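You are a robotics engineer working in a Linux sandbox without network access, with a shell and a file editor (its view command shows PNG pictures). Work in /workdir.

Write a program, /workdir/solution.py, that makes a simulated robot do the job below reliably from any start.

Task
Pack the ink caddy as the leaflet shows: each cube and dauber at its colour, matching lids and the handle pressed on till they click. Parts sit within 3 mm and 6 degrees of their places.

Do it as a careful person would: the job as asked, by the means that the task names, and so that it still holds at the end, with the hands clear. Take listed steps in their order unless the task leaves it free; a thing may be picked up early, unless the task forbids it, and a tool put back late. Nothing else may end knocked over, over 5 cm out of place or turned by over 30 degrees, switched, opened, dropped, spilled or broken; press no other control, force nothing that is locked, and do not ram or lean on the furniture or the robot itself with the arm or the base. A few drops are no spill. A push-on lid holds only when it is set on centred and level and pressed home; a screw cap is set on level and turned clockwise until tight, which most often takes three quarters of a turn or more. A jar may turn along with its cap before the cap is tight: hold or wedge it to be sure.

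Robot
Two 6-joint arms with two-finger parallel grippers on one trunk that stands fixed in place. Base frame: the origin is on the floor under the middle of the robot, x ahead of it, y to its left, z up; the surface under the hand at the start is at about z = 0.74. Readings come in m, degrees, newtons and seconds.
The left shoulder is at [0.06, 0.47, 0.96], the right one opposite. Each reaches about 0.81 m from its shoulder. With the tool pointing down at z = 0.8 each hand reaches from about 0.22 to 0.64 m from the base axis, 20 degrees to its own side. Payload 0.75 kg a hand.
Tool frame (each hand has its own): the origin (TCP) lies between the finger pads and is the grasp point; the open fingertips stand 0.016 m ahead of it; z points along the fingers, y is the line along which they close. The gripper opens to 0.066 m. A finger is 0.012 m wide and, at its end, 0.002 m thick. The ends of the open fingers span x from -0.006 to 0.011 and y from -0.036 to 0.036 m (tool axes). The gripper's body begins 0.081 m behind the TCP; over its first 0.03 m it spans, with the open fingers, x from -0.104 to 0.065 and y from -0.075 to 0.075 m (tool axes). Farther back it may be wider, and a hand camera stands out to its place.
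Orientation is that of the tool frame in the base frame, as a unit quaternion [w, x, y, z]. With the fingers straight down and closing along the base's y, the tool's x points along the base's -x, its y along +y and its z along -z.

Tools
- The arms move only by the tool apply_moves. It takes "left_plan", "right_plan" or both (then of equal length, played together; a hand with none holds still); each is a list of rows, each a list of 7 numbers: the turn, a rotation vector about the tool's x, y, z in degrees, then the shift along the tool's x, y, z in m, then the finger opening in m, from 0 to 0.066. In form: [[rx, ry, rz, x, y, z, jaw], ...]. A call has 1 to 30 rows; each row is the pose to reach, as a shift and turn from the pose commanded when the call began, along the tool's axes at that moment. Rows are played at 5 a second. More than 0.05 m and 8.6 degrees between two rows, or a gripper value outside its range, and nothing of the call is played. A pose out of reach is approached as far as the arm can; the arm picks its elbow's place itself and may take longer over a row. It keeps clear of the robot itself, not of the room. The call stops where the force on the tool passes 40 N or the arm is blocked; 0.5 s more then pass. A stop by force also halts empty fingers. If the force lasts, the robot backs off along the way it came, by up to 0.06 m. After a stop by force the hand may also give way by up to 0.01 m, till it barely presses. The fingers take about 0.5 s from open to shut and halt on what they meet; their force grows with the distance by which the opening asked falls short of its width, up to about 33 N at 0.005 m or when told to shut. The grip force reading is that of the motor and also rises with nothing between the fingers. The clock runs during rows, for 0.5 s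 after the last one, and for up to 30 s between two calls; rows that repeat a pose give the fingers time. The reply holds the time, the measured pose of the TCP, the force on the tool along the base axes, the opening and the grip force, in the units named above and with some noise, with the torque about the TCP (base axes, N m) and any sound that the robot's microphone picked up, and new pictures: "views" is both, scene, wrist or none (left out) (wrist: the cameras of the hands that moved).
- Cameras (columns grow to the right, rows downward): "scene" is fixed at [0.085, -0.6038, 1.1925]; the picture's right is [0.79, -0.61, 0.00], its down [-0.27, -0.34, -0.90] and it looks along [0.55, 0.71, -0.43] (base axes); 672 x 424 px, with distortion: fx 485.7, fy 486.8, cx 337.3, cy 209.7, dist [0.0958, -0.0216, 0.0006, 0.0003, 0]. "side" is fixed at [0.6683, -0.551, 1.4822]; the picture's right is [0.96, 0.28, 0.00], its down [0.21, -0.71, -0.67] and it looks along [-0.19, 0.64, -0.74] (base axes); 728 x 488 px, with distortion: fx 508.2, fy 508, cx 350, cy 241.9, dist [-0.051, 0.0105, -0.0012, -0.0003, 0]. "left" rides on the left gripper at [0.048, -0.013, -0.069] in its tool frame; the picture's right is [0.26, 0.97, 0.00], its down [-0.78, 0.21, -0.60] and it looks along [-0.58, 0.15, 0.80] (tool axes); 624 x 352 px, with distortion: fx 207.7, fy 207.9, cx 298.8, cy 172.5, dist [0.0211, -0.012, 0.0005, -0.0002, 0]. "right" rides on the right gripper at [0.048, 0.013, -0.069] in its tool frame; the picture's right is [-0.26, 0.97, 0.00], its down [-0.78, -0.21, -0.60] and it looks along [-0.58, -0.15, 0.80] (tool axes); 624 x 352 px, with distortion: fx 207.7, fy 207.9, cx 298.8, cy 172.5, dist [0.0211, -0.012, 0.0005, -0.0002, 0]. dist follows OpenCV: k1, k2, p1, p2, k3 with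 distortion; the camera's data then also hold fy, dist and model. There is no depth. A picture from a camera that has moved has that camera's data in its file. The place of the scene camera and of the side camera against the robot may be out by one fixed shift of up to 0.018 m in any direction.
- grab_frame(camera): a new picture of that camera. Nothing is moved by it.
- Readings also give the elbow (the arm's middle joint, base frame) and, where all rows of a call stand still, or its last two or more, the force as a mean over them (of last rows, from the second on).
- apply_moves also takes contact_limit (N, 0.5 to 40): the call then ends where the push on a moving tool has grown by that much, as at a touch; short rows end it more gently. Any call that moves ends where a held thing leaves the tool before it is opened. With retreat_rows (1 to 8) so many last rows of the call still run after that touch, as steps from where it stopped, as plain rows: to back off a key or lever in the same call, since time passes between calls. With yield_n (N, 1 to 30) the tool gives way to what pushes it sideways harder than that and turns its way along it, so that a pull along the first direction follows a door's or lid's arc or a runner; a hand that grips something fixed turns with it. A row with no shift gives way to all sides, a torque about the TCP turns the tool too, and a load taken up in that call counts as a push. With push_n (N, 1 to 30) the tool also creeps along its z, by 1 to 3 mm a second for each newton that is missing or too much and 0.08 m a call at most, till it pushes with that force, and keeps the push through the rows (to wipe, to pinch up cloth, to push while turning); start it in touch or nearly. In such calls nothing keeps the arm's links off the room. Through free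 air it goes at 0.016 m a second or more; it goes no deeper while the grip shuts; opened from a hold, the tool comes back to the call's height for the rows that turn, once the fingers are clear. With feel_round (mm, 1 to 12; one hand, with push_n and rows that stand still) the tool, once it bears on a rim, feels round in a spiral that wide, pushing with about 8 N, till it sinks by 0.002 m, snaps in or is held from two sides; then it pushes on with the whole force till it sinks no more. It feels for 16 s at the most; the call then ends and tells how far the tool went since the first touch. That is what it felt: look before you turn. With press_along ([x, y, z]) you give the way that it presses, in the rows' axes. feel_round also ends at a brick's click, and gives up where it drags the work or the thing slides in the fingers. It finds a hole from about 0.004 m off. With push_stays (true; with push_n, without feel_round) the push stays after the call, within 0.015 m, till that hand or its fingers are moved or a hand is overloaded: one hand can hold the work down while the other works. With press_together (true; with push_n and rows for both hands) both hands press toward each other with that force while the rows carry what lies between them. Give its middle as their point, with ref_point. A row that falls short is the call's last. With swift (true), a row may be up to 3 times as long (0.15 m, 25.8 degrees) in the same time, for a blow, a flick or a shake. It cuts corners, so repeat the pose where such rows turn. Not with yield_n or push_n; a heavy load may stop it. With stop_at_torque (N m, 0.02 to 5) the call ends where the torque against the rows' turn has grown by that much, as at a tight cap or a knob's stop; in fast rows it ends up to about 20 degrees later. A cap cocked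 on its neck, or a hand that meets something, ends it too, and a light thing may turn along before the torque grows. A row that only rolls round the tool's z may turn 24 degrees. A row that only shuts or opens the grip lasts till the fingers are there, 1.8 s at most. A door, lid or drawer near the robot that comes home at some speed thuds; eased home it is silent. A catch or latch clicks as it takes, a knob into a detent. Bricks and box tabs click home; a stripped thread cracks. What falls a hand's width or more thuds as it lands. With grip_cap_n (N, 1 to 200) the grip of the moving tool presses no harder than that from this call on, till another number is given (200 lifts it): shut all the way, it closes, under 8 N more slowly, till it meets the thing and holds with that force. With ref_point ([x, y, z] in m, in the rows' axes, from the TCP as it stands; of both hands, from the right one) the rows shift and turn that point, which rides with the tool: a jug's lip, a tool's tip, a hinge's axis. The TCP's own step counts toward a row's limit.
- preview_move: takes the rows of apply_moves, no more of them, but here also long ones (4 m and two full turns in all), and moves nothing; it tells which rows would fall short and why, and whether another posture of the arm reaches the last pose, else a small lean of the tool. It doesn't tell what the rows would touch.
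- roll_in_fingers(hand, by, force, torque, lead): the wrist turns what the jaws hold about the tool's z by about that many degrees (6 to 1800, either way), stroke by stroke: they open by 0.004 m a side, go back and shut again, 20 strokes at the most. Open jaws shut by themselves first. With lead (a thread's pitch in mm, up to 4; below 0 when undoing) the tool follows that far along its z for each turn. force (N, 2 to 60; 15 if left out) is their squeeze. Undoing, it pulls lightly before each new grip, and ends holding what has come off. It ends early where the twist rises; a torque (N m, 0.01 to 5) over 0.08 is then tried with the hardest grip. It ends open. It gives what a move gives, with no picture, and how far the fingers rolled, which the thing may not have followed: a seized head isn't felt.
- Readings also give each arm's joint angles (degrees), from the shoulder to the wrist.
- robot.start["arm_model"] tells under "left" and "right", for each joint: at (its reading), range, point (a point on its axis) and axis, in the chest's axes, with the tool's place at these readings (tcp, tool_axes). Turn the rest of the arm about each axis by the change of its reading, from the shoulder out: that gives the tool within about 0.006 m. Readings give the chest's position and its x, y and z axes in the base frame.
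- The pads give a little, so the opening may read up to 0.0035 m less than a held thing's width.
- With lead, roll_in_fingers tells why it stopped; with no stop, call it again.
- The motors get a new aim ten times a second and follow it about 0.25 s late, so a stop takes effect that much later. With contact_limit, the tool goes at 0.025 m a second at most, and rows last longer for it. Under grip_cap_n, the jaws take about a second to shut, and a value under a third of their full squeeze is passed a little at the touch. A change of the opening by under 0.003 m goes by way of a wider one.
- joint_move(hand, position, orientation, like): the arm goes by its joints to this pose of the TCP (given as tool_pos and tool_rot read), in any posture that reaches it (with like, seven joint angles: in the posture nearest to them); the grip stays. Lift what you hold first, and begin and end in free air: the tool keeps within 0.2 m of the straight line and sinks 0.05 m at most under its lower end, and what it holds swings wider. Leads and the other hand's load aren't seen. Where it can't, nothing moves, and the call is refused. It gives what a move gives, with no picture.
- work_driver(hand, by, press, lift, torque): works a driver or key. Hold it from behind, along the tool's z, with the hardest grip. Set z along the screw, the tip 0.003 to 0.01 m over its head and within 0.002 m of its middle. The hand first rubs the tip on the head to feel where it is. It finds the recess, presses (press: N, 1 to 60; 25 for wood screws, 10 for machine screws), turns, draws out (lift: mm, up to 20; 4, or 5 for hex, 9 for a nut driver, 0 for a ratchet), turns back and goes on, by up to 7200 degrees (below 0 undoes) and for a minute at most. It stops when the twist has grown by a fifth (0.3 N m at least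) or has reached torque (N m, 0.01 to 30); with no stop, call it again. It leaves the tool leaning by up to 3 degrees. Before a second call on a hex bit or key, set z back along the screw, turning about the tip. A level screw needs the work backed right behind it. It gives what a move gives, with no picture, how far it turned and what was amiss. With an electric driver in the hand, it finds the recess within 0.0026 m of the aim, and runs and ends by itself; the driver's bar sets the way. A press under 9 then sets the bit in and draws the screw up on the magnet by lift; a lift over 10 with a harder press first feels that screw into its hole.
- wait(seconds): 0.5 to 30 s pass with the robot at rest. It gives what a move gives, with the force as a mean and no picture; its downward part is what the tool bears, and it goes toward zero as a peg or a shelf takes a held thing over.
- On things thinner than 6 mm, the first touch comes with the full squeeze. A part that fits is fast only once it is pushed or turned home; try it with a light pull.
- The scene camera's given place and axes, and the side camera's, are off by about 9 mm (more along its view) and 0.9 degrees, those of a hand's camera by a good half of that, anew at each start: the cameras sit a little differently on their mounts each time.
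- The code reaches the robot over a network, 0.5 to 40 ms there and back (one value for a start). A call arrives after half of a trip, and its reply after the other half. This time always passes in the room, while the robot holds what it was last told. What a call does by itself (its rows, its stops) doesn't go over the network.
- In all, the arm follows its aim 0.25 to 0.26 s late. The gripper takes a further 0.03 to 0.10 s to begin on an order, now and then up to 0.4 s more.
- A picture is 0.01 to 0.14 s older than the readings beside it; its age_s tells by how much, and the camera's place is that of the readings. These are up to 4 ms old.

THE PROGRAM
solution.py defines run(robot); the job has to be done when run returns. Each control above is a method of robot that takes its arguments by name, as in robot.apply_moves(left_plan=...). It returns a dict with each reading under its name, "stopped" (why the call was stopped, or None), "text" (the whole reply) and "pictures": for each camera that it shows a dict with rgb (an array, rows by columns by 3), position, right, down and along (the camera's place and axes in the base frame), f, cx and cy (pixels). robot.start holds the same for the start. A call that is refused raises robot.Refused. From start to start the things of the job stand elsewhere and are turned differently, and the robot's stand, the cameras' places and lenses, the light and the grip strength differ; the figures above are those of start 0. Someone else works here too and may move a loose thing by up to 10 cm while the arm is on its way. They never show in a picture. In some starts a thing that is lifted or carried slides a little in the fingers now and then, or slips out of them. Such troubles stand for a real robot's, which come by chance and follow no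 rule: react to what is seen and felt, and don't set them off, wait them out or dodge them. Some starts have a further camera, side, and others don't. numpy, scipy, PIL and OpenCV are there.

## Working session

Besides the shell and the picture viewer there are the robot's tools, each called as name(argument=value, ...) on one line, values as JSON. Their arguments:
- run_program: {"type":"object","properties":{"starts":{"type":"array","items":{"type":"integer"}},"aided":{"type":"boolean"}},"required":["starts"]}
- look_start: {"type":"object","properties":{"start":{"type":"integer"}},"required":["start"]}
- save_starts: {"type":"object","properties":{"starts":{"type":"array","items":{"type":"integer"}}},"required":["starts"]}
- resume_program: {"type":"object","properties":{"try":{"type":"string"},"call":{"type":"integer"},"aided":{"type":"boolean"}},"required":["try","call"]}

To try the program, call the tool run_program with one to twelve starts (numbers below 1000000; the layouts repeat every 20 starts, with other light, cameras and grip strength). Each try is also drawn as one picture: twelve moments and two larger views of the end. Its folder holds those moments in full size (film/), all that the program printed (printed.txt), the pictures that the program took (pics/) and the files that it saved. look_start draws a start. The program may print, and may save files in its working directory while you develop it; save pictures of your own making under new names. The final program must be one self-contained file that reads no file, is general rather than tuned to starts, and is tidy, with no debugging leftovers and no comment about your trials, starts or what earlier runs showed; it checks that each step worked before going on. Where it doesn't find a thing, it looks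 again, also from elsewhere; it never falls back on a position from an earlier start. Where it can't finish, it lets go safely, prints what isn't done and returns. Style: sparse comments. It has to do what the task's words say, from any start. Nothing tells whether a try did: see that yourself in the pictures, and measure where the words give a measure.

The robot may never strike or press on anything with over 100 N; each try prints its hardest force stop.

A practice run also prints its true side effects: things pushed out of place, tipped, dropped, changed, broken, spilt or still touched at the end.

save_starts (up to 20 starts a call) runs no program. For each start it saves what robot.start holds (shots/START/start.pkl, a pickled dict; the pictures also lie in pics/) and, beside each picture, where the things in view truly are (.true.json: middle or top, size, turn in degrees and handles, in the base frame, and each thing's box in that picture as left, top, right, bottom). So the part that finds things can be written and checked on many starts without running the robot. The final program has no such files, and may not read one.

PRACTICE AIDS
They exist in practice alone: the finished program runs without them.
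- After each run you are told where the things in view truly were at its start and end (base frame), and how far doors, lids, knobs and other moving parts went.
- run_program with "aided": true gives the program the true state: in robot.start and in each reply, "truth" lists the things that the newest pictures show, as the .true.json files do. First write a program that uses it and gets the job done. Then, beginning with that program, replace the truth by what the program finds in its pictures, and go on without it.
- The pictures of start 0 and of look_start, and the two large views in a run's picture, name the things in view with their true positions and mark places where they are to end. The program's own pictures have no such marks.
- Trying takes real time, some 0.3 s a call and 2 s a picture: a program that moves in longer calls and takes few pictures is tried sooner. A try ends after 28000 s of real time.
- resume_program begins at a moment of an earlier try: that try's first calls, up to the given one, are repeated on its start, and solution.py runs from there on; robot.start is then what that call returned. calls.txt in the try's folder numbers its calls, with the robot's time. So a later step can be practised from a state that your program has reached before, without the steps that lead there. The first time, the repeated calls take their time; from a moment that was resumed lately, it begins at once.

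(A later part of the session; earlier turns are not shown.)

```bash
cd /workdir && cat src/g_arm.py src/h_scene.py
```

```text
# ---------------------------------------------------------------- arm control

class Setback(Exception):
    """A step did not work; the robot withdraws and tries again."""


class CaddyLost(Setback):
    """The caddy has to be sought again."""


STIFFNESS = np.array([155, 265, 260, 70, 40, 10])


def parking(hand):
    return pointing((0.33, 0.4 * SIDE[hand], 0.98))


def lead(q, sense):
    """How far past these angles the joints are told to go, against weight and friction, when moving in this sense."""
    lower = np.sin(q[1] + q[2])
    weight = -np.array([0, 1.17 * np.sin(q[1] + BEND) + 0.78 * lower, 0.41 * lower, 0, 0, 0])
    return rad(weight + sense * np.array([0.14, 0.38 - 0.56 * weight[1], 0.42, 0.18, 0.2, 0.15]))


def eased(count):
    s = np.arange(1, count + 1) / count
    return s * s * (3 - 2 * s)


def between(A, B, share):
    return frame(A[:3, :3] @ turn(share * turn_of(A[:3, :3].T @ B[:3, :3])), A[:3, 3] + share * (B - A)[:3, 3])


def arc(hand, start, end):
    """A path on which the joints turn evenly."""
    poses = [forward(hand, start + share * (end - start)) for share in np.linspace(0, 1, 9)]
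    distance, angle = np.max([apart(A, B) for A, B in zip(poses, poses[1:])], 0)
    return [start + share * (end - start) for share in eased(int(12 * max(distance / 0.032, angle / 7)) + 2)]


def stepped(hand, start, end):
    """The way between two commands, in steps that a row can make."""
    distance, angle = apart(forward(hand, start), forward(hand, end))
    return np.linspace(start, end, int(max(distance / 0.046, angle / 8)) + 2)[1:]


class Arm:
    """One arm, driven in calibrated coordinates. Its soft joints are told to go past their aims."""

    def __init__(self, robot, hand, calibration):
        self.robot, self.hand, self.calibration = robot, hand, calibration
        self.jaw, self.clicks = OPEN, 0
        self.load = self.hold = self.grasp = None
        self.read(robot.start)
        self.synchronise()

    def read(self, reply):
        self.q = joints_read(self.hand, reply)
        self.reply, self.opening = reply, reply[f"{self.hand}_width"]
        self.listen(reply)

    def listen(self, reply):
        self.clicks += str(reply.get("heard")).count("snap") - str(reply.get("heard")).count("pop")

    def synchronise(self):
        """Makes the commanded pose known, which all rows refer to."""
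        self.command = self.q + lead(self.q, 0)
        T = forward(self.hand, self.command)
        x, y, z, w = Rotation.from_matrix(T[:3, :3]).as_quat()
        try:
            self.read(self.robot.joint_move(hand=self.hand, position=T[:3, 3].tolist(), orientation=[w, x, y, z],
                                            like=list(self.reply[f"{self.hand}_joint angles"])))
        except self.robot.Refused:
            self.command = self.q
        self.aim, self.sense, self.bias, self.force = self.q, np.zeros(6), np.zeros(6), np.zeros(3)

    @property
    def pose(self):
        return self.calibration.tool(self.hand, self.q)

    @property
    def target(self):
        return self.calibration.tool(self.hand, self.aim)

    @property
    def parked(self):
        return apart(self.pose, parking(self.hand))[0] < 0.05

    def joints_for(self, T):
        return self.calibration.joints(self.hand, T)

    def outline(self):
        """Points on the gripper and its load, in the tool's frame."""
        load = [apply(self.hold, self.load.hull)] if self.load else []
        return np.vstack([gripper(max(self.jaw, self.opening)), *load])

    def send(self, commands):
        back = inv(forward(self.hand, self.command))
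        steps = [twist_of(back @ forward(self.hand, command)) for command in commands]
        rows = np.array([[*deg(step[:3]), *step[3:], self.jaw] for step in steps]).tolist()
        self.read(self.robot.apply_moves(**{f"{self.hand}_plan": rows}, views="none"))
        self.command, stopped = commands[-1], self.reply["stopped"]
        if "out of reach" in self.reply["text"]:
            self.calibration.dead_ends[self.hand].append(self.q)
            stopped = stopped or "out of reach"
        if stopped:
            self.synchronise()
        if self.load and self.opening < 0.5 * self.grasp.width:
            self.load.pose, self.load = flat(*self.pose[:2, 3], yaw_of(self.pose @ self.hold)), None
            raise Setback("it has slipped out of the fingers")
        if stopped:
            raise Setback(f"the {self.hand} arm was stopped: {stopped}")

    def give(self, q, force):
        """The joints' deflection when the fingertips push with this force."""
        T, J = forward(self.hand, q), jacobian(self.hand, q)
        push = T[:3, :3].T @ force
        return J.T @ np.r_[np.cross(TIP, push), push] / STIFFNESS

    def play(self, path, forces=None):
        """Follows a path of joint angles, in free air or pushing with these forces."""
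        commands, last = [], self.aim
        for k, q in enumerate(path):
            going = abs(q - last) > rad(0.05)
            self.sense, last = np.where(going, np.sign(q - last), self.sense), np.where(going, q, last)
            commands.append(q + lead(q, self.sense) + self.bias + (0 if forces is None else self.give(q, forces[k])))
        rows = [row for a, b in zip([self.command, *commands], [*commands, commands[-1]]) for row in stepped(self.hand, a, b)]
        for k in range(0, len(rows), 30):
            self.send(rows[k:k + 30])
        self.aim, self.force = path[-1], np.zeros(3) if forces is None else forces[-1]
        if forces is None:
            if apart(self.pose, self.target)[0] > 0.02:
                self.synchronise()
                raise Setback(f"the {self.hand} arm was held up")
            self.bias, self.aim = np.clip(self.bias + 0.6 * (self.aim - self.q), *rad([-1.5, 1.5])), self.q

    def line(self, A, B, step=0.02):
        """A straight path, with rows of at most this length."""
        distance, angle = apart(A, B)
        return [self.joints_for(between(A, B, share)) for share in eased(int(1.5 * max(distance / step, angle / 5)) + 1)]

    def slide(self, T, step=0.02):
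        self.play(self.line(self.target, T, step))

    def settle(self, T):
        for _ in range(4):
            self.slide(T, 0.01)
            if norm((self.pose - T)[:2, 3]) < 0.6 * MM:
                break

    def work(self, stages, step=2 * MM):
        """Moves the tool slowly, in touch with something, through stages that each give a pose and a force."""
        path, forces = [], []
        for (A, a), (B, b) in zip([(self.target, self.force), *stages], stages):
            distance, angle = apart(A, B)
            count = int(max(distance / step, angle / 1.5, norm(b - a) / 5)) + 1
            shares = np.minimum(np.arange(1, count + 2) / count, 1)
            path += [self.joints_for(between(A, B, s)) for s in shares]
            forces += [a + s * (b - a) for s in shares]
        self.play(path, forces)

    def relax(self, force=0 * Z):
        """Takes the push off, or down to this force, without pulling back."""
        self.aim, self.sense = self.q, np.zeros(6)
        self.play([self.q] * 2, [force] * 2)

    def grip(self, opening):
        self.jaw = opening
        self.send([self.command] * 2)

    def picture(self):
        reply = self.robot.grab_frame(camera=self.hand)
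        self.listen(reply)
        return View(reply["pictures"][self.hand], self.hand, self.q, self.opening)

    def look(self):
        view = self.picture()
        self.calibration.place(view)
        hide_fingers(view, self.calibration.mounts[self.hand])
        return view


# ---------------------------------------------------------------- what is where

JITTER = np.r_[np.zeros((1, 6)), np.random.default_rng(0).normal(size=(120, 6))]
HALO = unit(np.array([way for way in itertools.product((-1, -0.4, 0.4, 1), repeat=3) if max(map(abs, way)) == 1]))
HALO /= abs(HALO).max(1, keepdims=True)
WORKTOP, STAND = Box(shift(0.5, 0, TABLE - 0.05), (0.6, 0.9, 0.05)), Box(shift(0, 0, 0.8), (0.178, 0.7, 0.043))
WAYS = rz(rad(range(0, 360, 45)))[:, :2, 0]
FOUND, SURE = 0.3, 0.45


def top_of(boxes, points, grow=0.0):
    """Height of the highest of these upright boxes at each point, or of the table."""
    height = np.full(points.shape[:-1], TABLE)
    for box in boxes:
        inside = abs((points - box.pose[:3, 3]) @ box.pose[:3, :2]) < box.half[:2] + grow
        height = np.maximum(height, (inside[..., 0] & inside[..., 1]) * (box.pose[2, 3] + box.half[2]))
    return height


def better(*finds):
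    return max(finds, key=lambda find: find[1])


class Scene:
    """Where everything was last seen."""

    def __init__(self):
        self.mats, self.handle = both_mats(), Handle()
        self.cubes, self.lids, self.daubers = ([kind(colour) for colour in HUES] for kind in (Cube, Lid, Dauber))
        self.steps = [self.cubes, self.lids, self.daubers, [self.handle]]
        self.parts = sum(self.steps, [])
        self.caddy = self.leaflet = None

    def floors(self):
        return [mat.felt.placed(mat.pose) for mat in self.mats.values() if mat.pose is not None]

    def holders(self):
        holders = [box.placed(mat.pose) for mat in self.mats.values() if mat.pose is not None for box in mat.holders]
        return holders + [box.placed(self.caddy) for box in CADDY_BOXES if self.caddy is not None]

    def things(self, but=None, lost_too=False):
        parts = [part for part in self.parts if part is not but and part.pose is not None and (lost_too or not part.lost)]
        return [box for part in parts for box in part.solids(part.pose)]

    def obstacles(self, but=None):
        leaflet = [] if self.leaflet is None else [LEAFLET.placed(self.leaflet)]
        return [STAND, *leaflet, *self.holders(), *self.things(but, lost_too=True)]

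    def assign(self, slots):
        self.handle.place, self.handle.marking = shift(z=DECK), CADDY_BOXES[0]
        for cube, lid, dauber in zip(self.cubes, self.lids, self.daubers):
            slot = slots[cube.colour]
            cube.place, lid.place = shift(*pocket(slot)), shift(*pocket(slot, POCKET_FLOOR + 14.4 * MM))
            dauber.place = shift(*hole(slot, DECK))
            cube.marking = lid.marking = dauber.marking = block(17, 38, 20, 39, 56 * slot[0], 41 * slot[1])

    def put_caddy(self, pose):
        self.caddy = flat(*pose[:2, 3], yaw_of(pose))
        for part in self.parts:
            if part.packed:
                part.pose = self.caddy @ part.place

    def note_packed(self, part):
        part.pose, part.lost, part.packed = self.caddy @ part.place, False, True

    def follow_caddy(self, view, screens=()):
        """The caddy's pose as this view has it."""
        screens = [*self.screens(None, self.caddy), *screens]
        best = Fit(None)
        for step in [(0, 0), *(5 * MM * WAYS), *(11 * MM * WAYS)]:
            fit = fit_pose([view], caddy_edges, self.caddy @ shift(*step), spread(1.5, 4), (8, 6, 4, 3, 2, 2), screens)
            best = max(best, fit, key=lambda fit: fit.share * (fit.count > 20))
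            if best.share > 0.62:
                break
        if best.share < 0.52:
            raise CaddyLost("the caddy is not where it was")
        self.put_caddy(best.pose)
        return best.pose

    def likeness(self, part, poses, views):
        """How well the colours in the views agree with the part at each pose, from 0 to 1, and how much of it is in view."""
        halo = apply(part.painted.pose, HALO * (part.painted.half + 3.5 * MM))
        groups = [(spots[:, :3], spots[:, 3:], shade or part.shade) for shade, spots in part.skin.items()]
        score, shown = 1, []
        for spots, normals, shade in groups + [(halo, None, part.shade)]:
            points = apply(poses, spots)
            bare = 1 if normals is None else points[..., 2] > top_of(self.holders(), points, -2 * MM) - MM
            agreed = weights = seen = np.zeros(len(poses))
            for view in views:
                pixels = view.project(points)
                free = view.usable(pixels)
                if not free.any():
                    continue
                eye = (view.pose[:3, 3] - poses[:, None, :3, 3]) @ poses[:, :3, :3]
                value = view.has(shade, pixels)
                if normals is None:
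                    excused = part.marking.placed(self.caddy).hides(2 * points - view.pose[:3, 3], view.pose[:3, 3])
                    value, facing = np.maximum(1 - value, 0.85 * excused), ~part.tinged.hides(2 * spots - eye, eye, 2.5 * MM)
                else:
                    facing = np.maximum((unit(eye - spots) * normals) @ np.ones(3) - 0.15, 0)
                weight, nearness = facing * bare * free, (0.15 / norm(eye[:, 0], axis=1)) ** 2
                seen = np.maximum(seen, weight.sum(1) / (facing.sum(1) + 1e-6))
                agreed, weights = agreed + nearness * (weight * value).sum(1), weights + nearness * weight.sum(1)
            score = score * ((agreed + 0.1) / (weights + 0.2)) ** (2 if normals is None else 1 if shade == part.shade else 0.5)
            shown.append(seen)
        return score, shown[0]

    def resting(self, part, turns, view, pixel):
        """Poses with these turns in which the part rests on something and its paint shows at the pixel."""
        centre, levels = part.painted.pose[:3, 3], TABLE + np.array([[0], [MAT], [DECK], [SPINE]])
        hull = apply(frame(turns), part.hull - centre)
        lowest = hull[np.arange(len(turns)), hull[..., 2].argmin(1)]
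        middles = view.on_plane(pixel, levels - lowest[:, 2])
        caddy = [box.placed(self.caddy) for box in CADDY_BOXES]
        floor, top = top_of(self.floors(), middles + lowest, -8 * MM), top_of(self.floors() + caddy, middles + lowest, 11 * MM)
        return frame(turns, middles - turns @ centre)[(floor < levels + 2 * MM) & (top > levels - 2 * MM)]

    def unrest(self, part, poses):
        """How far the part would be from resting at each pose: sunk into something, or unsupported on one side."""
        points = apply(poses, part.crust)
        aside = (points - apply(poses, [part.height / 2 * Z]))[..., :2] @ WAYS.T > -4 * MM
        upright = poses[:, 2, 2, None] > 0.99
        clear = np.min([box.distance(points) for box in [WORKTOP, *self.floors()]], 0)
        for box in self.holders():
            clear = np.minimum(clear, np.where(upright, abs(box.distance(points)), box.distance(points)))
        for box in self.things(part):
            if box.distance(poses[:, :3, 3]).min() < 0.05:
                clear = np.minimum(clear, box.distance(points))
        least = clear.min(1)
        return np.where(aside, clear[..., None], 1).min(1).max(1) - least + np.maximum(abs(least) - 2.5 * MM, 0)

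    def possible(self, part, poses):
        """No part is inside another or behind the leaflet, only an upright one can be inside a holder, and most lie the right way up."""
        core, page = apply(poses, np.outer([0.15, 0.5, 0.85], part.height * Z)), LEAFLET.placed(self.leaflet)
        free = (poses[:, 2, 2] > 0.9) | (np.min([box.distance(core) for box in self.holders()], (0, 2)) > MM)
        free &= ~page.hides(core[:, 1] - 6 * MM * X, core[:, 1] - 0.3 * self.leaflet[:3, 0])
        for box in self.things(part):
            free &= box.distance(core[:, 1]) > -MM
        usual = np.where(poses[:, 2, 2] > (-0.5 if part.round else 0.5), 1, 0.5)
        return free * usual * (0.5 + 0.5 / (1 + (self.unrest(part, poses) / (3 * MM)) ** 4))

    def merit(self, part, poses, views):
        likeness, shown = self.likeness(part, poses, views)
        looks, merit = likeness * np.minimum(shown / 0.8, 1), np.zeros(len(poses))
        best = np.argsort(-looks)[:20]
        merit[best] = looks[best] * self.possible(part, poses[best])
        return merit

    def screens(self, part, pose):
        """The boxes that may hide some of a thing."""
        boxes = self.things(part) + self.holders() if part else self.things(lost_too=True)
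        return [box for box in boxes if box.distance(pose[:3, 3]) < (0.08 if part else 0.15)]

    def lodged(self, part, pose):
        """The handle's place along its bar shows badly from above; while it is in its stand, that gives it."""
        along, *across = apply(inv(pose), self.seats(self.handle)[0][:3, 3])
        return pose @ shift(along) if part is self.handle and abs(along) < 0.025 and norm(across) < 0.012 else pose

    def refit(self, part, guess, views):
        """Fits a guessed pose to the colours and then to the edges; a level part stays level. Gives the pose and how good it is."""
        pose, level, centre = guess, not 0.04 < abs(guess[2, 2]) < 0.999, part.painted.pose[:3, 3]
        for scale in (1, 0.4):
            steps = JITTER * scale * spread([0, 0, 6], [3.5, 3.5, 0]) * part.looseness
            turns = rz(steps[:, 2]) @ pose[:3, :3]
            poses = frame(turns, apply(pose, centre) + steps[:, 3:] - turns @ centre)
            pose = poses[(self.likeness(part, poses, views)[0] - 0.01 * norm(JITTER, axis=1)).argmax()]
        sigma = spread([0.5, 0.5, 8], [3, 3, 1.5]) if level else spread(15, [3, 3, 2.5])
        starts = self.lodged(part, guess), self.lodged(part, pose)
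        fits = [part.fit(views, start, shift(*apply(start, centre)), sigma, self.screens(part, start)) for start in starts]
        merits = self.merit(part, np.array([fit.pose for fit in fits]), views)
        return better(*[(part.like(fit.pose, guess), min(2 * merit, np.sqrt(merit), 1.5 * (1 - fit.hidden) ** 2) * fit.share * (1 if level else 0.9))
                        for fit, merit in zip(fits, merits)])

    def seats(self, part):
        """Poses in which a holder would keep the part, or in which it may be stuck."""
        stand = [self.mats["right"].pose @ frame(rz(np.pi / 2), SOCKETS[0].pose[0, 3] * X + MAT * Z)] * (part is self.handle)
        rack = [self.mats["left"].pose @ shift(*spot[:2], MAT) for spot in RACK_HOLES] * part.round
        askew = self.caddy @ part.place @ frame(tilted([15], range(0, 360, 45), [0]), part.depth / 2 * Z)
        return [*stand, *rack, self.caddy @ part.place, *(askew if part.handled else [])]

    def shown(self, part, pose, view):
        return self.likeness(part, pose[None], [view])[1][0] > 0.5

    def find(self, part, views, around=(0, 0, 0), within=np.inf):
        """Searches the views for the part, or only so near to a spot. Gives the best pose and how good it is."""
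        patches, twins = [], [box for twin in self.parts if twin is not part and twin.colour == part.colour and not twin.lost
                              for box in twin.solids(twin.pose)]
        for view, shade in itertools.product(views, {part.colour or part.shade, part.shade}):
            for pixel, area in view.patches(shade, part.tile):
                spot, eye = view.on_plane(pixel, TABLE + 0.02), view.pose[:3, 3]
                size = np.sqrt(area) * norm(spot - eye) / view.focal[0] / part.width
                printed = LEAFLET.placed(self.leaflet).hides(view.on_plane(pixel, TABLE + 0.06), eye)
                taken = any(box.hides(view.on_plane(pixel, TABLE), eye) for box in twins)
                if 0.3 < size < 3 and norm(spot - eye) < 0.45 and norm((spot - around)[:2]) < within and not (printed or taken):
                    patches.append((view, pixel))
        best, groups = (None, 0), [[] for _ in part.attitudes + part.mishaps * part.handled]
        groups[0] += [seat for seat in self.seats(part) if norm((seat[:3, 3] - around)[:2]) < within]
        for guesses, turns in zip(groups, part.attitudes + part.mishaps):
            for view, pixel in patches:
                poses = self.resting(part, turns, view, pixel)
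                if len(poses):
                    guesses += list(poses[np.argsort(-self.merit(part, poses, [view]))[:3]])
            scores = self.merit(part, np.array(guesses), views) if guesses else []
            for score, guess in sorted(zip(scores, guesses), key=lambda pair: -pair[0])[:3]:
                if score > max(0.4 * best[1], 0.03):
                    close = sorted(views, key=lambda view: norm((view.pose - guess)[:3, 3]) - self.shown(part, guess, view))
                    best = better(best, self.refit(part, guess, close[:3]))
        return best

    def trace(self, part, guess, views, within):
        """The part's pose, at or within a distance of a guess, and how good it is."""
        pose, score = self.refit(part, guess, views)
        if score < 0.8:
            other, rival = self.find(part, views, guess[:3, 3], within)
            if rival > 1.1 * score:
                return part.like(other, guess), rival
        return pose, score

    def update(self, view, focus):
        """Follows a part and the loose parts around it."""
        spot = focus.middle
        pose, score = self.trace(focus, focus.pose, [view], 0.14)
        focus.pose, focus.lost = (pose, False) if score > FOUND else (focus.pose, True)
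        for part in self.parts:
            distance = 0.1 if part.lost else norm(part.middle - spot)
            if not (part is focus or part.packed) and distance < 0.18:
                near = distance < 0.09 and self.shown(part, part.pose, view)
                pose, score = self.trace(part, part.pose, [view], 0.05) if near else self.find(part, [view], spot, 0.08)
                if score > SURE:
                    part.pose, part.lost = pose, False

    def seated(self, part, view, caddy):
        """Whether the view, which has the caddy at this pose, shows the part in its place; None where that is hidden or glares."""
        goal, eye, spots = caddy @ part.place, view.pose[:3, 3], part.skin[None]
        screens, points = self.screens(part, goal), apply(goal, spots[:, :3])
        facing = np.maximum((unit(eye - points) * (spots[:, 3:] @ goal[:3, :3].T)).sum(1) - 0.15, 0)
        hidden = np.any([box.hides(points, eye, np.clip(box.distance(points).min() / 4 - MM, -MM, 4 * MM)) for box in screens], 0)
        agreed, glare = view.has(part.shade, view.project(points)), sample(view.rgb, view.project(points)).max(1) > 242
        weights = facing * view.shows(points) * ~hidden * np.maximum(agreed, ~glare)
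        fit = part.fit([view], goal, goal, spread(2.5, 2), screens)
        distance, angle = apart(goal, part.like(fit.pose, goal))
        if weights.sum() <= 0.5 * facing.sum():
            return None
        return bool(fit.share * np.average(agreed, weights=weights) > 0.34 and distance < 3 * MM and angle < 4)
```

```bash
cd /workdir && cat src/i_plan.py; grep -v "^ *[0-9]* .*fit sight_caddy" runs/032_start48/log.txt | head -120
```

```text
# ---------------------------------------------------------------- planning

REGRASP, BERTH = 6, 0.325
BACK = Box(shift(0.9, 0, TABLE), (0.22, 0.9, 0.11))


def gaps(boxes, points):
    """The distance of each box from each set of points."""
    low, high = points.min((0, 1)), points.max((0, 1))
    rows = [box.distance(points).min(1) for box in boxes if box.distance((low + high) / 2) < norm(high - low) / 2 + 0.02]
    return np.array([np.ones(len(points)), *rows])


def trail(caddy, hook, pull):
    """The caddy's poses as a point of it is pulled along the table."""
    poses = [caddy]
    for step in [pull / 12] * 12:
        arm = poses[-1][:3, :3] @ hook * [1, 1, 0]
        R = rz(np.cross(arm, step)[2] / (0.07 ** 2 + arm @ arm))
        poses.append(frame(R @ poses[-1][:3, :3], poses[-1][:3, 3] + step + arm - R @ arm))
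    return np.array(poses)


class Move:
    """One hand takes a part from a pose to another, or to its place."""

    def __init__(self, hand, grasp, opening, source, target, packs):
        self.hand, self.grasp, self.opening = hand, grasp, opening
        self.source, self.target, self.packs = source, target, packs


class Planner:
    """Chooses poses by their cost, which is infinite where an arm doesn't reach or the gripper would touch something."""

    def __init__(self, scene, calibration):
        self.scene, self.calibration = scene, calibration

    def strain(self, hand, tools):
        q = self.calibration.joints(hand, np.array([tools, moved(tools, 0.06 * Z)]))
        slack = deg(np.minimum(q - LOWEST, HIGHEST - q)).min((0, -1))
        shunned = sum(10 * np.exp(-(norm(q[0] - end, axis=-1) / rad(10)) ** 2) for end in self.calibration.dead_ends[hand])
        return np.where(slack > 0, 2 * np.exp(-abs(slack) / 6) + 0.15 * q[0, ..., 5] ** 2 + shunned, np.inf)

    def crowding(self, tools, opening, but=None):
        points = apply(tools, gripper(opening))
        sweep = np.concatenate([points + rise * upward(tools)[:, None] for rise in (0, 0.02, 0.05)], 1)
        below, beside = gaps([WORKTOP, *self.scene.floors()], points), gaps(self.scene.obstacles(but), sweep)
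        cost = 1.5 * np.exp(-abs(below) / (3 * MM)).sum(0) + 3 * np.exp(-abs(beside) / (4 * MM)).sum(0)
        return np.where(np.minimum(below.min(0), beside.min(0)) > 0, cost, np.inf)

    def costs(self, part, poses, opening, most_roll=5):
        """The cost of holding the part, by its pose, the hand, the grasp and the side that is taken."""
        tools = poses[:, None, None] @ part.spins @ np.array([[grasp.tool] for grasp in part.grasps])
        lean, roll = deg(np.arctan2(-tools[..., 2, 0], -tools[..., 2, 2])), deg(np.arcsin(abs(tools[..., 2, 1]).clip(0, 1)))
        worth = (abs(lean) < 62) & (roll < most_roll)
        tools, cost = tools[worth], ((lean[worth] - 12) / 25) ** 2 + (roll[worth] / 14) ** 2
        cost = cost + np.array([self.strain(hand, tools) for hand in SIDE])
        reached = np.isfinite(cost).any(0)
        if reached.any():
            cost[:, reached] += self.crowding(tools[reached], opening, part)
        costs = np.full((2, *worth.shape), np.inf)
        costs[:, worth] = cost
        return costs.swapaxes(0, 1)

    def rests(self, part, opening, avoid=()):
        """Poses of the part at a few clear spots of the table, and their costs."""
        grid = np.stack(np.meshgrid(np.arange(0.26, 0.6, 0.02), np.arange(-0.44, 0.45, 0.02), TABLE), -1).reshape(-1, 3)
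        boxes = [*self.scene.floors(), *self.scene.obstacles(part), *avoid]
        room = np.min([box.distance(grid) for box in boxes], 0)
        spots = [grid[(np.minimum(room, 0.08) - 0.2 * norm(grid[:, :2] - anchor, axis=1) + (room > 0.04)).argmax()]
                 for anchor in ((0.34, 0.3), (0.34, -0.3), (0.5, 0))]
        groups = [part.rests(spot) for spot in spots]
        poses, costs = np.concatenate(groups), np.concatenate([self.costs(part, group, opening) for group in groups])
        costs[gaps(boxes, apply(poses, part.crust)).min(0) < 6 * MM] = np.inf
        return poses, costs

    def plan(self, part, avoid=None):
        """The first move of the cheapest way to the part's place; or, with boxes to avoid, a move to a clear spot."""
        goal = self.scene.caddy @ part.place
        last = self.costs(part, goal[None], part.width + 9 * MM)
        last[:, :, [not part.pitches[0] <= grasp.pitch <= part.pitches[1] for grasp in part.grasps]] = np.inf
        for opening in part.width + np.array([13, 6]) * MM:
            first = self.costs(part, part.pose[None], opening, 32)[0]
            poses, costs, onward = goal[None], last, np.zeros(1)
            if avoid is not None:
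                poses, costs = self.rests(part, opening, avoid)
                onward = REGRASP * (poses[:, 2, 2] < 0.5)
            elif not (first.min(-1) + last.min(-1)).min() < REGRASP + first.min() + last.min():
                poses, costs = (np.concatenate(pair) for pair in zip((poses, costs), self.rests(part, opening)))
                between_poses = (costs.min(-1)[:, None] + costs.min(-1)).min((2, 3)) + REGRASP
                onward = np.r_[0, np.full(len(poses) - 1, np.inf)]
                for _ in range(3):
                    onward = np.minimum(onward, (between_poses + onward).min(1))
            total = first.min(-1) + costs.min(-1) + onward[:, None, None]
            k, hand, way = np.unravel_index(total.argmin(), total.shape)
            if np.isfinite(total.min()):
                source, target = (part.spins[cost[hand, way].argmin()] for cost in (first, costs[k]))
                return Move(list(SIDE)[hand], part.grasps[way], opening, part.pose @ source, poses[k] @ target, avoid is None and k == 0)
        return None

    def rest_for(self, part, hand, grasp):
        """Where a hand can put down the part it holds."""
        poses, costs = self.rests(part, part.width + 13 * MM)
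        costs = costs[:, list(SIDE).index(hand), part.grasps.index(grasp)]
        k, side = np.unravel_index(costs.argmin(), costs.shape)
        return poses[k] @ part.spins[side]

    def vantage(self, spot, distance, swerve=0, hands=tuple(SIDE)):
        """The hand and the tool pose that look down on a spot most easily."""
        leans, options = np.arange(0, 46, 5), []
        for hand, short in itertools.product(hands, (0, 0.04, 0.08, 0.14, 0.24, 0.36)):
            aim = spot + short * unit((parking(hand)[:3, 3] - spot) * [1, 1, 0])
            tools = pointing(aim, bearing(hand, aim) + swerve, leans) @ shift(0.01, 0, -distance)
            costs = self.strain(hand, tools) + self.crowding(tools, OPEN) + (leans / 20) ** 2 + 150 * short
            costs[gaps([BACK], apply(tools, gripper(OPEN))).min(0) < 0] = np.inf
            options += [(cost, hand, tool) for cost, tool in zip(costs, tools)]
        cost, hand, tool = min(options, key=lambda option: option[0])
        if not np.isfinite(cost):
            raise Setback("no arm can look there")
        return hand, tool

    def lookout(self, hand, holder):
        """A pose from which a hand sees both legs of the handle while the other hand, at this pose, sets it in."""
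        headings = np.arange(-180, 180, 10)
        tools = pointing(apply(self.scene.caddy, 0.045 * Z), headings, 40) @ shift(0.02, 0, -0.185)
        other = Box(holder @ shift(-0.02, 0, -0.15), (0.09, 0.08, 0.1))
        costs = self.strain(hand, tools) + self.crowding(tools, OPEN) + 4 * np.cos(rad(headings) - yaw_of(self.scene.caddy)) ** 2
        costs += 5 * np.exp(-gaps([other], apply(tools, gripper(OPEN))).min(0) / 0.012)
        costs += 10 * (SIDE[hand] * np.sin(rad(headings)) > 0.2)
        return tools[costs.argmin()]

    def haul(self):
        """The hole by which to draw the caddy into both arms' reach, the pull, and the poses that it passes."""
        scene, options = self.scene, []
        rim = apply(shift(z=5 * MM), square_edges(np.zeros(3), 0.104, 0.086, DARK, 9)[:, :3])
        taken = [dauber.place[:2, 3] for dauber in scene.daubers if dauber.packed]
        for hook, y in itertools.product(map(hole, SLOTS), np.arange(-0.03, 0.031, 0.015)):
            if not any(norm(hook[:2] - place) < MM for place in taken):
                pull = np.array([BERTH, y, TABLE]) - scene.caddy[:3, 3]
                poses = trail(scene.caddy, hook, pull)
                points = apply(poses[1:], rim)
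                loose = [box for part in scene.parts if not (part.lost or part.packed) for box in part.solids(part.pose)]
                cost = abs(poses[-1, 1, 3]) / 0.02 + apart(poses[0], poses[-1])[1] / 15 - poses[0, :3, :3] @ hook @ unit(pull) / 0.05
                cost += 6 * np.exp(-gaps(scene.floors(), points).min() / 0.006) + 2 * (gaps(loose, points).min(1) < 0.012).sum()
                options.append((cost, hook, pull, poses))
        return min(options, key=lambda option: option[0])[1:]

    def hooking(self, spot, pull):
        """The hand, heading and lean with which the fingertips get from a spot to the end of a pull."""
        leans, options = np.arange(10, 41, 2.5), []
        for hand, swerve in itertools.product(SIDE, (0, 15, -15)):
            heading = bearing(hand, spot) + swerve
            ends = [pointing(end, heading, leans) @ shift(*-TIP) for end in (spot, spot + pull)]
            costs = self.strain(hand, ends[0]) + self.strain(hand, ends[1]) + (leans / 15) ** 2 + abs(heading) / 60
            costs += self.crowding(moved(ends[0], 0.008 * Z), 0)
            options += [(cost, hand, heading, lean) for cost, lean in zip(costs, leans)]
        if not np.isfinite(min(options)[0]):
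            raise Setback("no fingertips get there")
        return min(options)[1:]


 475  943.5     1 advance handle 1 caddy [328.9  13. ]
 475  943.5     3   move handle right pitch 45 open 29 from [ 631.4 -207.2  794.5] tilt 0 lean 45 to [ 340. -300.  740.] tilt 0 lean 45
 478  953.4     5     update  [2.6 1.3 0.2][ 0.2 -0.4 -0.3]  []
 480  956.6     5     close 0.55 [1.1 1.8 0.7][ 0.  -0.2  3.7] 
 482  959.9     5     work miss [-0.1 -0.3  0.2] [-4.3, -2.2, 3.6]
 483  961.0     5     gripped 0.0092
 487  974.6     6     held 0.88 [ 2.1 -0.3 -1.1][-0.8  5.8 -0.7]
 489  978.8     6     work miss [2.4 0.2 1.9] [-3.8, -1.0, 7.8]
 492  982.8     6 advance handle 2 caddy [328.9  13. ]
 492  982.8     6   move handle right pitch 7.5 open 29 from [ 340.  -300.   785.5] tilt 0 lean 7 PACK lean 7
 495  990.9     7     update  [-1.1  1.   0.8][ 0.3  0.  -1. ]  []
 497  992.6     7     close 0.84 [ 0.5 -0.6 -0.5][-0.1 -0.  -0.1] 
 499  995.5     7     work miss [ 0.7 -0.7 -0.8] [0.7, 1.0, 2.8]
 500  996.6     7     gripped 0.015
 505 1010.7     7     fit follow_caddy 0.26 26 [0.  0.5 0.6][-0.3 -0.4 -0.2]
 505 1010.7     7     fit follow_caddy 0.49 55 [ 3.1 -3.   3.8][-0.5  1.2  0.1]
 505 1010.7     7     fit follow_caddy 0.35 41 [ 2.2 -0.3  3.8][-0.4 -0.9 -0. ]
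 505 1010.7     8     fit follow_caddy 0.21 23 [1.1 1.5 2.9][0.2 0.1 0.2]
 505 1010.7     8     fit follow_caddy 0.19 18 [ 3.7 -0.   1. ][ 0.   0.1 -0.1]
 505 1010.7     8     fit follow_caddy 0.25 26 [ 4.6 -0.3 -1.3][ 0.1 -0.2 -0.5]
 505 1010.7     8     fit follow_caddy 0.23 19 [ 5.  -0.6  2. ][-0.2  0.1  0.8]
 505 1010.7     8     fit follow_caddy 0.35 33 [4.3 3.7 5.6][-0.7 -0.9 -0.2]
 505 1010.7     8     fit follow_caddy 0.74 74 [ 5.4 -5.7  0.9][-0.1 -0.3  0.4]
 505 1010.7     8     fit follow_caddy 0.41 22 [-0.8  1.6  0.4][-0.1 -0.2  0.2]
 505 1010.7     8     fit follow_caddy 0.38 15 [0.1 1.6 0.6][ 0.1 -0.2 -0.1]
 505 1010.7     8     fit follow_caddy 0.38 14 [-0.4 -1.7  0.8][-0.   0.1 -0.2]
 505 1010.7     8     fit follow_caddy 0.41 22 [-0.8 -3.3  0.5][-0.2 -0.2  0.1]
 505 1010.7     8     fit follow_caddy 0.45 29 [-3.4 -1.7  0.1][-0.3 -0.7 -0.2]
 505 1010.7     8     fit follow_caddy 0.44 29 [-2.3  1.5  0.7][ 0.4 -0.4 -0. ]
 505 1010.7     8     fit follow_caddy 0.43 27 [-2.2  2.1 -4.1][ 0.8  0.6 -1. ]
 505 1010.7     8     fit follow_caddy 0.27 9 [ 1.6  4.2 -3.6][ 0.  -0.2  0.1]
 505 1010.7     8     fit follow_caddy 0.23 8 [-0.6  2.4 -4.3][ 0.   0.4 -0.4]
 505 1010.7     8     fit follow_caddy 0.26 14 [0.3 1.7 0.5][-0.1 -0.3  0.1]
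 505 1010.7     8     fit follow_caddy 0.15 9 [ 3.1  0.4 -1.7][0.1 0.2 0.3]
 505 1010.7     8     fit follow_caddy 0.30 15 [ 0.6 -0.2 -0.2][-0.1 -0.1  0.5]
 505 1010.7     8     fit follow_caddy 0.33 24 [0.3 2.9 1.3][ 0.2 -0.2  0. ]
 505 1010.7     8     fit follow_caddy 0.44 29 [3.7 1.6 0.7][ 0.3 -0.2 -0.1]
 505 1010.7     8     fit follow_caddy 0.25 17 [0.4 0.5 0.7][ 0.2 -0.  -0.2]
 505 1010.7     8     fit follow_caddy 0.14 6 [ 1.7  2.3 -0.4][-0.1 -0.1  0.6]
 505 1010.7     9     fit follow_caddy 0.10 5 [-2.   0.4 -1.7][ 0.4  0.  -0.4]
 505 1010.7     9   SETBACK handle, the caddy is not where it was
 511 1033.7    11     held 0.86 [0.9 0.3 2.5][ 0.8  0.4 -0. ]
 513 1037.3    11     work miss [-0.2 -0.7  2.3] [-2.5, -2.5, 20.6]
 526 1061.0    16   SETBACK handle, the caddy is not to be seen
 549 1110.3    27   solve 26 rms [0.3 0.3 0.2 0.9 0.9 0.8] max [0.8 0.6 0.6 3.4 3.7 2.5]
 549 1110.3    28   caddy [338.3   6.2 740. ][0.  0.  5.9] {'name': 'weighted ink caddy', 'centre': [0.333, 0.002, 0.756], 'size': [0.2, 0.164, 0.032], 'yaw': 5.0, 'tilt': 0, 'foot_top_z': [0.74, 0.772]}
 549 1110.3    28 advance handle 4 caddy [338.3   6.2]
 549 1110.3    28   move handle right pitch 7.5 open 29 from [ 340.  -300.   785.5] tilt 0 lean 7 PACK lean 7
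 552 1122.2    28     update  [0.2 0.1 0.6][ 0.1 -0.   0.5]  []
 554 1123.9    28     close 0.84 [ 0.3  0.2 -0.2][-0.1  0.  -0. ] 
 556 1126.8    28     work miss [-0.1  0.3 -0.6] [0.5, 1.2, 2.7]
 557 1127.9    28     gripped 0.0152
 562 1141.9    29     fit follow_caddy 0.72 77 [ 1.6 -0.9  1.4][-0.1 -0.1  0.1]
 562 1141.9    29     fit follow_caddy 0.48 28 [-2.3  0.6  1.1][-0.1 -0.1 -0.2]
 562 1141.9    29     fit follow_caddy 0.65 21 [0.8 0.4 1. ][ 0.  -0.3 -0.1]
 562 1141.9    37     held 0.63 [-8.2  0.1  1.1][ 1.3 -0.2 -0.2]
 565 1153.7    37     settled [0.4 0.1 0.2]
 566 1155.4    37     work [-0.9 -1.2  7.7][-0.3  0.   0.1] [2.2, 0.3, 7.6]
 567 1158.0    37    HEARD snap STOP None
 567 1158.0    37     work [-0.9  0.2 -1.7][0.  0.1 0. ] [4.4, 5.0, 14.0]
 570 1161.8    37     packed handle 
 570 1161.8    37 inspect
 574 1180.7    38     fit follow_caddy 0.47 57 [-7.1  0.5  0.7][-0.  -0.1  0.1]
 574 1180.7    38     fit follow_caddy 0.29 28 [-1.1  0.6  1.3][-0.2 -0.2 -0.2]
 574 1180.7    38     fit follow_caddy 0.31 29 [ 0.2 -2.9  1.3][-0.4 -0.2 -0.1]
 574 1180.7    38     fit follow_caddy 0.34 26 [ 0.6  0.5 -8.8][-0.4  0.4 -0.2]
 574 1180.7    38     fit follow_caddy 0.48 59 [-3.5 -3.   0.5][-0.  -0.1  0.1]
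 574 1180.7    38     fit follow_caddy 0.47 58 [-2.1  0.5  0.9][-0.2 -0.1  0. ]
 574 1180.7    38     fit follow_caddy 0.47 57 [-3.5  4.   0.7][-0.1 -0.1  0.1]
 574 1180.7    38     fit follow_caddy 0.47 57 [-7.   5.4  0.6][-0.1 -0.1  0.1]
 574 1180.7    38     fit follow_caddy 0.27 25 [-0.1  4.   1.3][ 0.1 -0.  -0.1]
 574 1180.7    38     fit follow_caddy 0.30 30 [-0.5  0.4  0.9][ 0.   0.1 -0.2]
 574 1180.7    38     fit follow_caddy 0.25 23 [1.1 0.2 1.1][0.4 0.  1.6]
 574 1180.7    38     fit follow_caddy 0.29 25 [ 0.1 -0.2 -1.3][-0.2  0.  -0.1]
 574 1180.7    38     fit follow_caddy 0.29 36 [-0.7  1.6  1.2][-0.2 -0.5 -0.6]
 574 1180.7    38     fit follow_caddy 0.40 45 [-2.8  0.5  1.1][ 0.1 -0.1 -0.1]
 574 1180.7    38     fit follow_caddy 0.35 37 [ 1.3 -1.6 -0.7][ 0.3 -0.5  0.4]
 574 1180.7    38     fit follow_caddy 0.30 29 [-2.3  1.2 -3.4][-0.4  1.5 -0.4]
 574 1180.7    39     fit follow_caddy 0.26 25 [-2.  -0.9  1.1][ 0.1  0.6 -0.2]
 574 1180.7    39   SETBACK the caddy is not where it was
 586 1202.5    44   SETBACK the caddy is not to be seen
 598 1227.0    49   SETBACK the caddy is not to be seen
 601 1231.0    49 Traceback (most recent call last):
  File "solution.py", line 2273, in run
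    plain_run(REC)
    ~~~~~~~~~^^^^^
  File "solution.py", line 2046, in run
    job.finish()
    ~~~~~~~~~~^^
  File "solution.py", line 2039, in finish
    if self.attempt(self.clear_hands):
       ~~~~~~~~~~~~^^^^^^^^^^^^^^^^^^
  File "solution.py", line 2002, in attempt
    action(*arguments)
    ~~~~~~^^^^^^^^^^^^
  File "solution.py", line 1638, in clear_hands
    self.travel(self.arms[hand], parking(hand))
    ~~~~~~~~~~~^^^^^^^^^^^^^^^^^^^^^^^^^^^^^^^^
  File "solution.py", line 1633, in travel
    arm.play(best[0])
    ~~~~~~~~^^^^^^^^^
  File "solution.py", line 1129, in play
    self.send(rows[k:k + 30])
    ~~~~~~~~~^^^^^^^^^^^^^^^^
  File "solution.py", line 1101, in send
    self.read(self.robot.apply_moves(**{f"{self.hand}_plan": rows}, views="none"))
              ~~~~~~~~~~~~~~~~~~~~~~^^^^^^^^^^^^^^^^^^^^^^^^^^^^^^^^^^^^^^^^^^^^^
  File "solution.py", line 2078, in call
    raise RuntimeError("dev cut-off")
RuntimeError: dev cut-off

 601 1231.0    49   SETBACK 2046, in run
    job.finish()
    ~~~~~~~~~~^^
  File "solution.py", line 2039, in finish
    if self.attempt(self.clear_hands):
       ~~~~~~~~~~~~^^^^^^^^^^^^^^^^^^
  File "solution.py", line 2002, in attempt
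    action(*arguments)
    ~~~~~~^^^^^^^^^^^^
```

View /workdir/runs/032_start48/film.png

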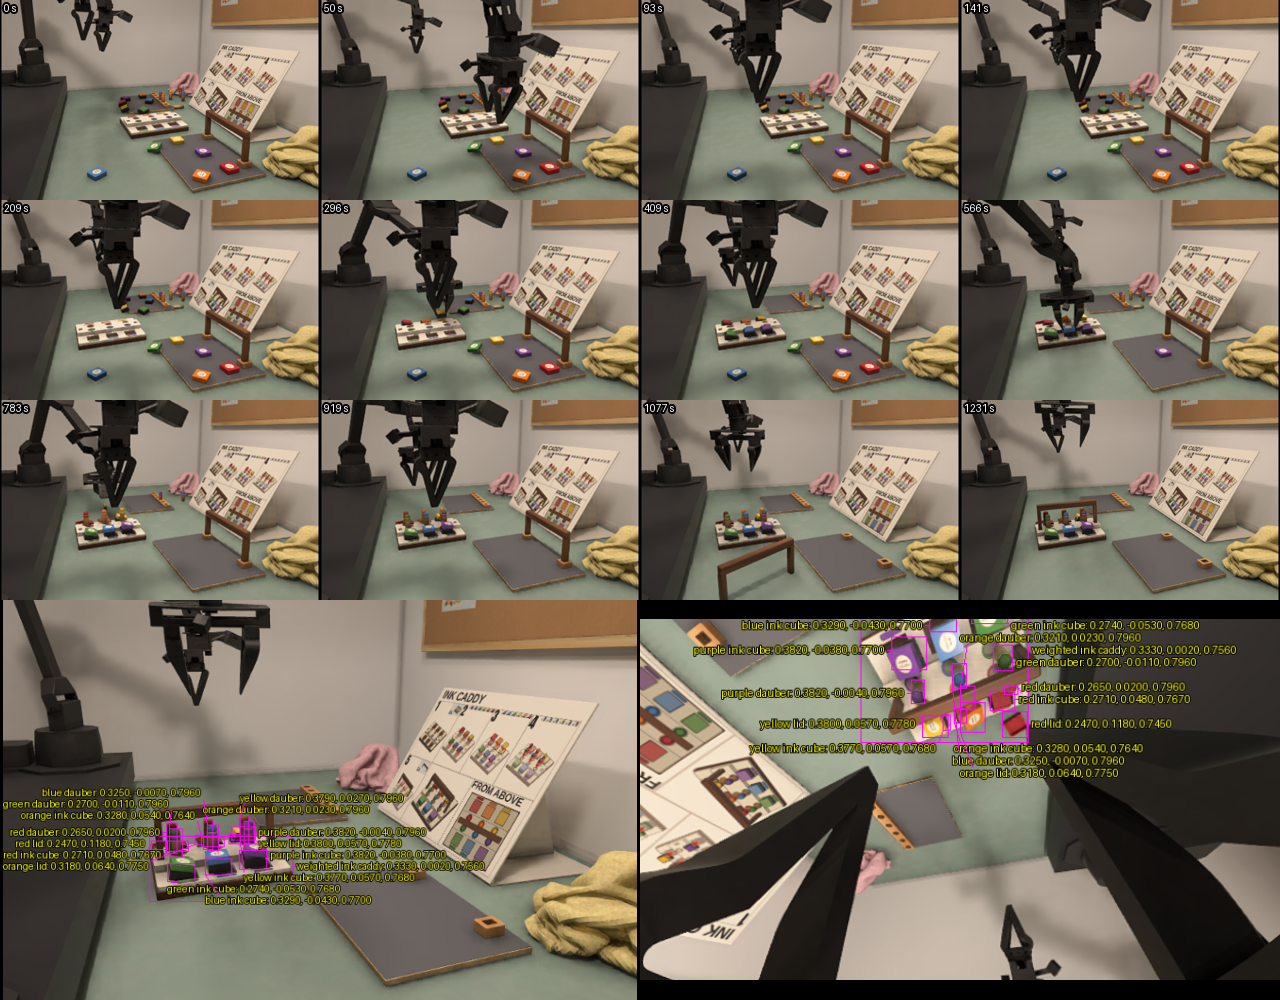

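```bash
cd /workdir && ls runs/032_start48/pics | head -40; sed -n 470,512p runs/032_start48/calls.txt | cut -c1-200; cat z3.py; cat runs/032_start48/printed.txt | head -30
```

```text
525_right.json
525_right.png
530_right.json
530_right.png
532_right.json
532_right.png
540_right.json
540_right.png
548_right.json
548_right.png
550_right.json
550_right.png
557_left.json
557_left.png
558_right.json
558_right.png
565_right.json
565_right.png
572_right.json
572_right.png
574_right.json
574_right.png
576_right.json
576_right.png
578_right.json
578_right.png
580_right.json
580_right.png
584_right.json
584_right.png
586_right.json
586_right.png
589_right.json
589_right.png
591_right.json
591_right.png
593_right.json
593_right.png
596_left.json
596_left.png
470 939.3 s apply_moves
471 939.3 s grab_frame
472 941.8 s apply_moves
473 941.8 s grab_frame
474 942.7 s joint_move
475 943.5 s joint_move
476 952.1 s apply_moves
477 953.4 s apply_moves
478 953.4 s grab_frame
479 956.6 s apply_moves
480 956.6 s grab_frame
481 958.1 s apply_moves
482 959.9 s apply_moves
483 961.0 s apply_moves
484 962.7 s apply_moves
485 969.5 s apply_moves
486 974.6 s apply_moves
487 974.7 s grab_frame
488 976.6 s apply_moves
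489 978.8 s apply_moves
490 979.9 s apply_moves
491 981.0 s apply_moves
492 982.8 s apply_moves
493 989.6 s apply_moves
494 990.9 s apply_moves
495 990.9 s grab_frame
496 992.6 s apply_moves
497 992.7 s grab_frame
498 993.7 s apply_moves
499 995.5 s apply_moves
500 996.6 s apply_moves
501 998.3 s apply_moves
502 1005.0 s apply_moves
503 1010.7 s apply_moves
504 1010.7 s grab_frame
505 1010.7 s grab_frame
506 1013.1 s apply_moves
507 1015.0 s apply_moves
508 1021.5 s apply_moves
509 1028.0 s apply_moves
510 1033.7 s apply_moves
511 1033.7 s grab_frame
512 1035.2 s apply_moves
from ev import *
# z3.py folder calls... : whole views with the believed parts
r=Run(sys.argv[1]); ims=[]
for c in map(int,sys.argv[2:]):
    v=r.view(c); sc=r.scene(c)
    if os.environ.get('FOLLOW'): sc.follow_caddy(v)
    ims.append(label(draw(v,[(p.edges,p.pose) for p in sc.parts if p.pose is not None and not os.environ.get('RAW')],1.5,None,.8),f"{c} {r.looks[c]['by']}"))
cv2.imwrite('v/a.png',tile(ims,2))
handle, the caddy is not where it was
handle, the caddy is not to be seen
the caddy is not where it was
the caddy is not to be seen
the caddy is not to be seen
2046, in run
    job.finish()
    ~~~~~~~~~~^^
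  File "solution.py", line 2039, in finish
    if self.attempt(self.clear_hands):
       ~~~~~~~~~~~~^^^^^^^^^^^^^^^^^^
  File "solution.py", line 2002, in attempt
    action(*arguments)
    ~~~~~~^^^^^^^^^^^^
  File "solution.py", line 1638, in clear_hands
    self.travel(self.arms[hand], parking(hand))
    ~~~~~~~~~~~^^^^^^^^^^^^^^^^^^^^^^^^^^^^^^^^
  File "solution.py", line 1633, in travel
    arm.play(best[0])
    ~~~~~~~~^^^^^^^^^
  File "solution.py", line 1129, in play
    self.send(rows[k:k + 30])
    ~~~~~~~~~^^^^^^^^^^^^^^^^
  File "solution.py", line 1101, in send
    self.read(self.robot.apply_moves(**{f"{self.hand}_plan": rows}, views="none"))
              ~~~~~~~~~~~~~~~~~~~~~~^^^^^^^^^^^^^^^^^^^^^^^^^^^^^^^^^^^^^^^^^^^^^
  File "solution.py", line 2078, in call
    raise RuntimeError("dev cut-off")
RuntimeError: dev cut-off
```

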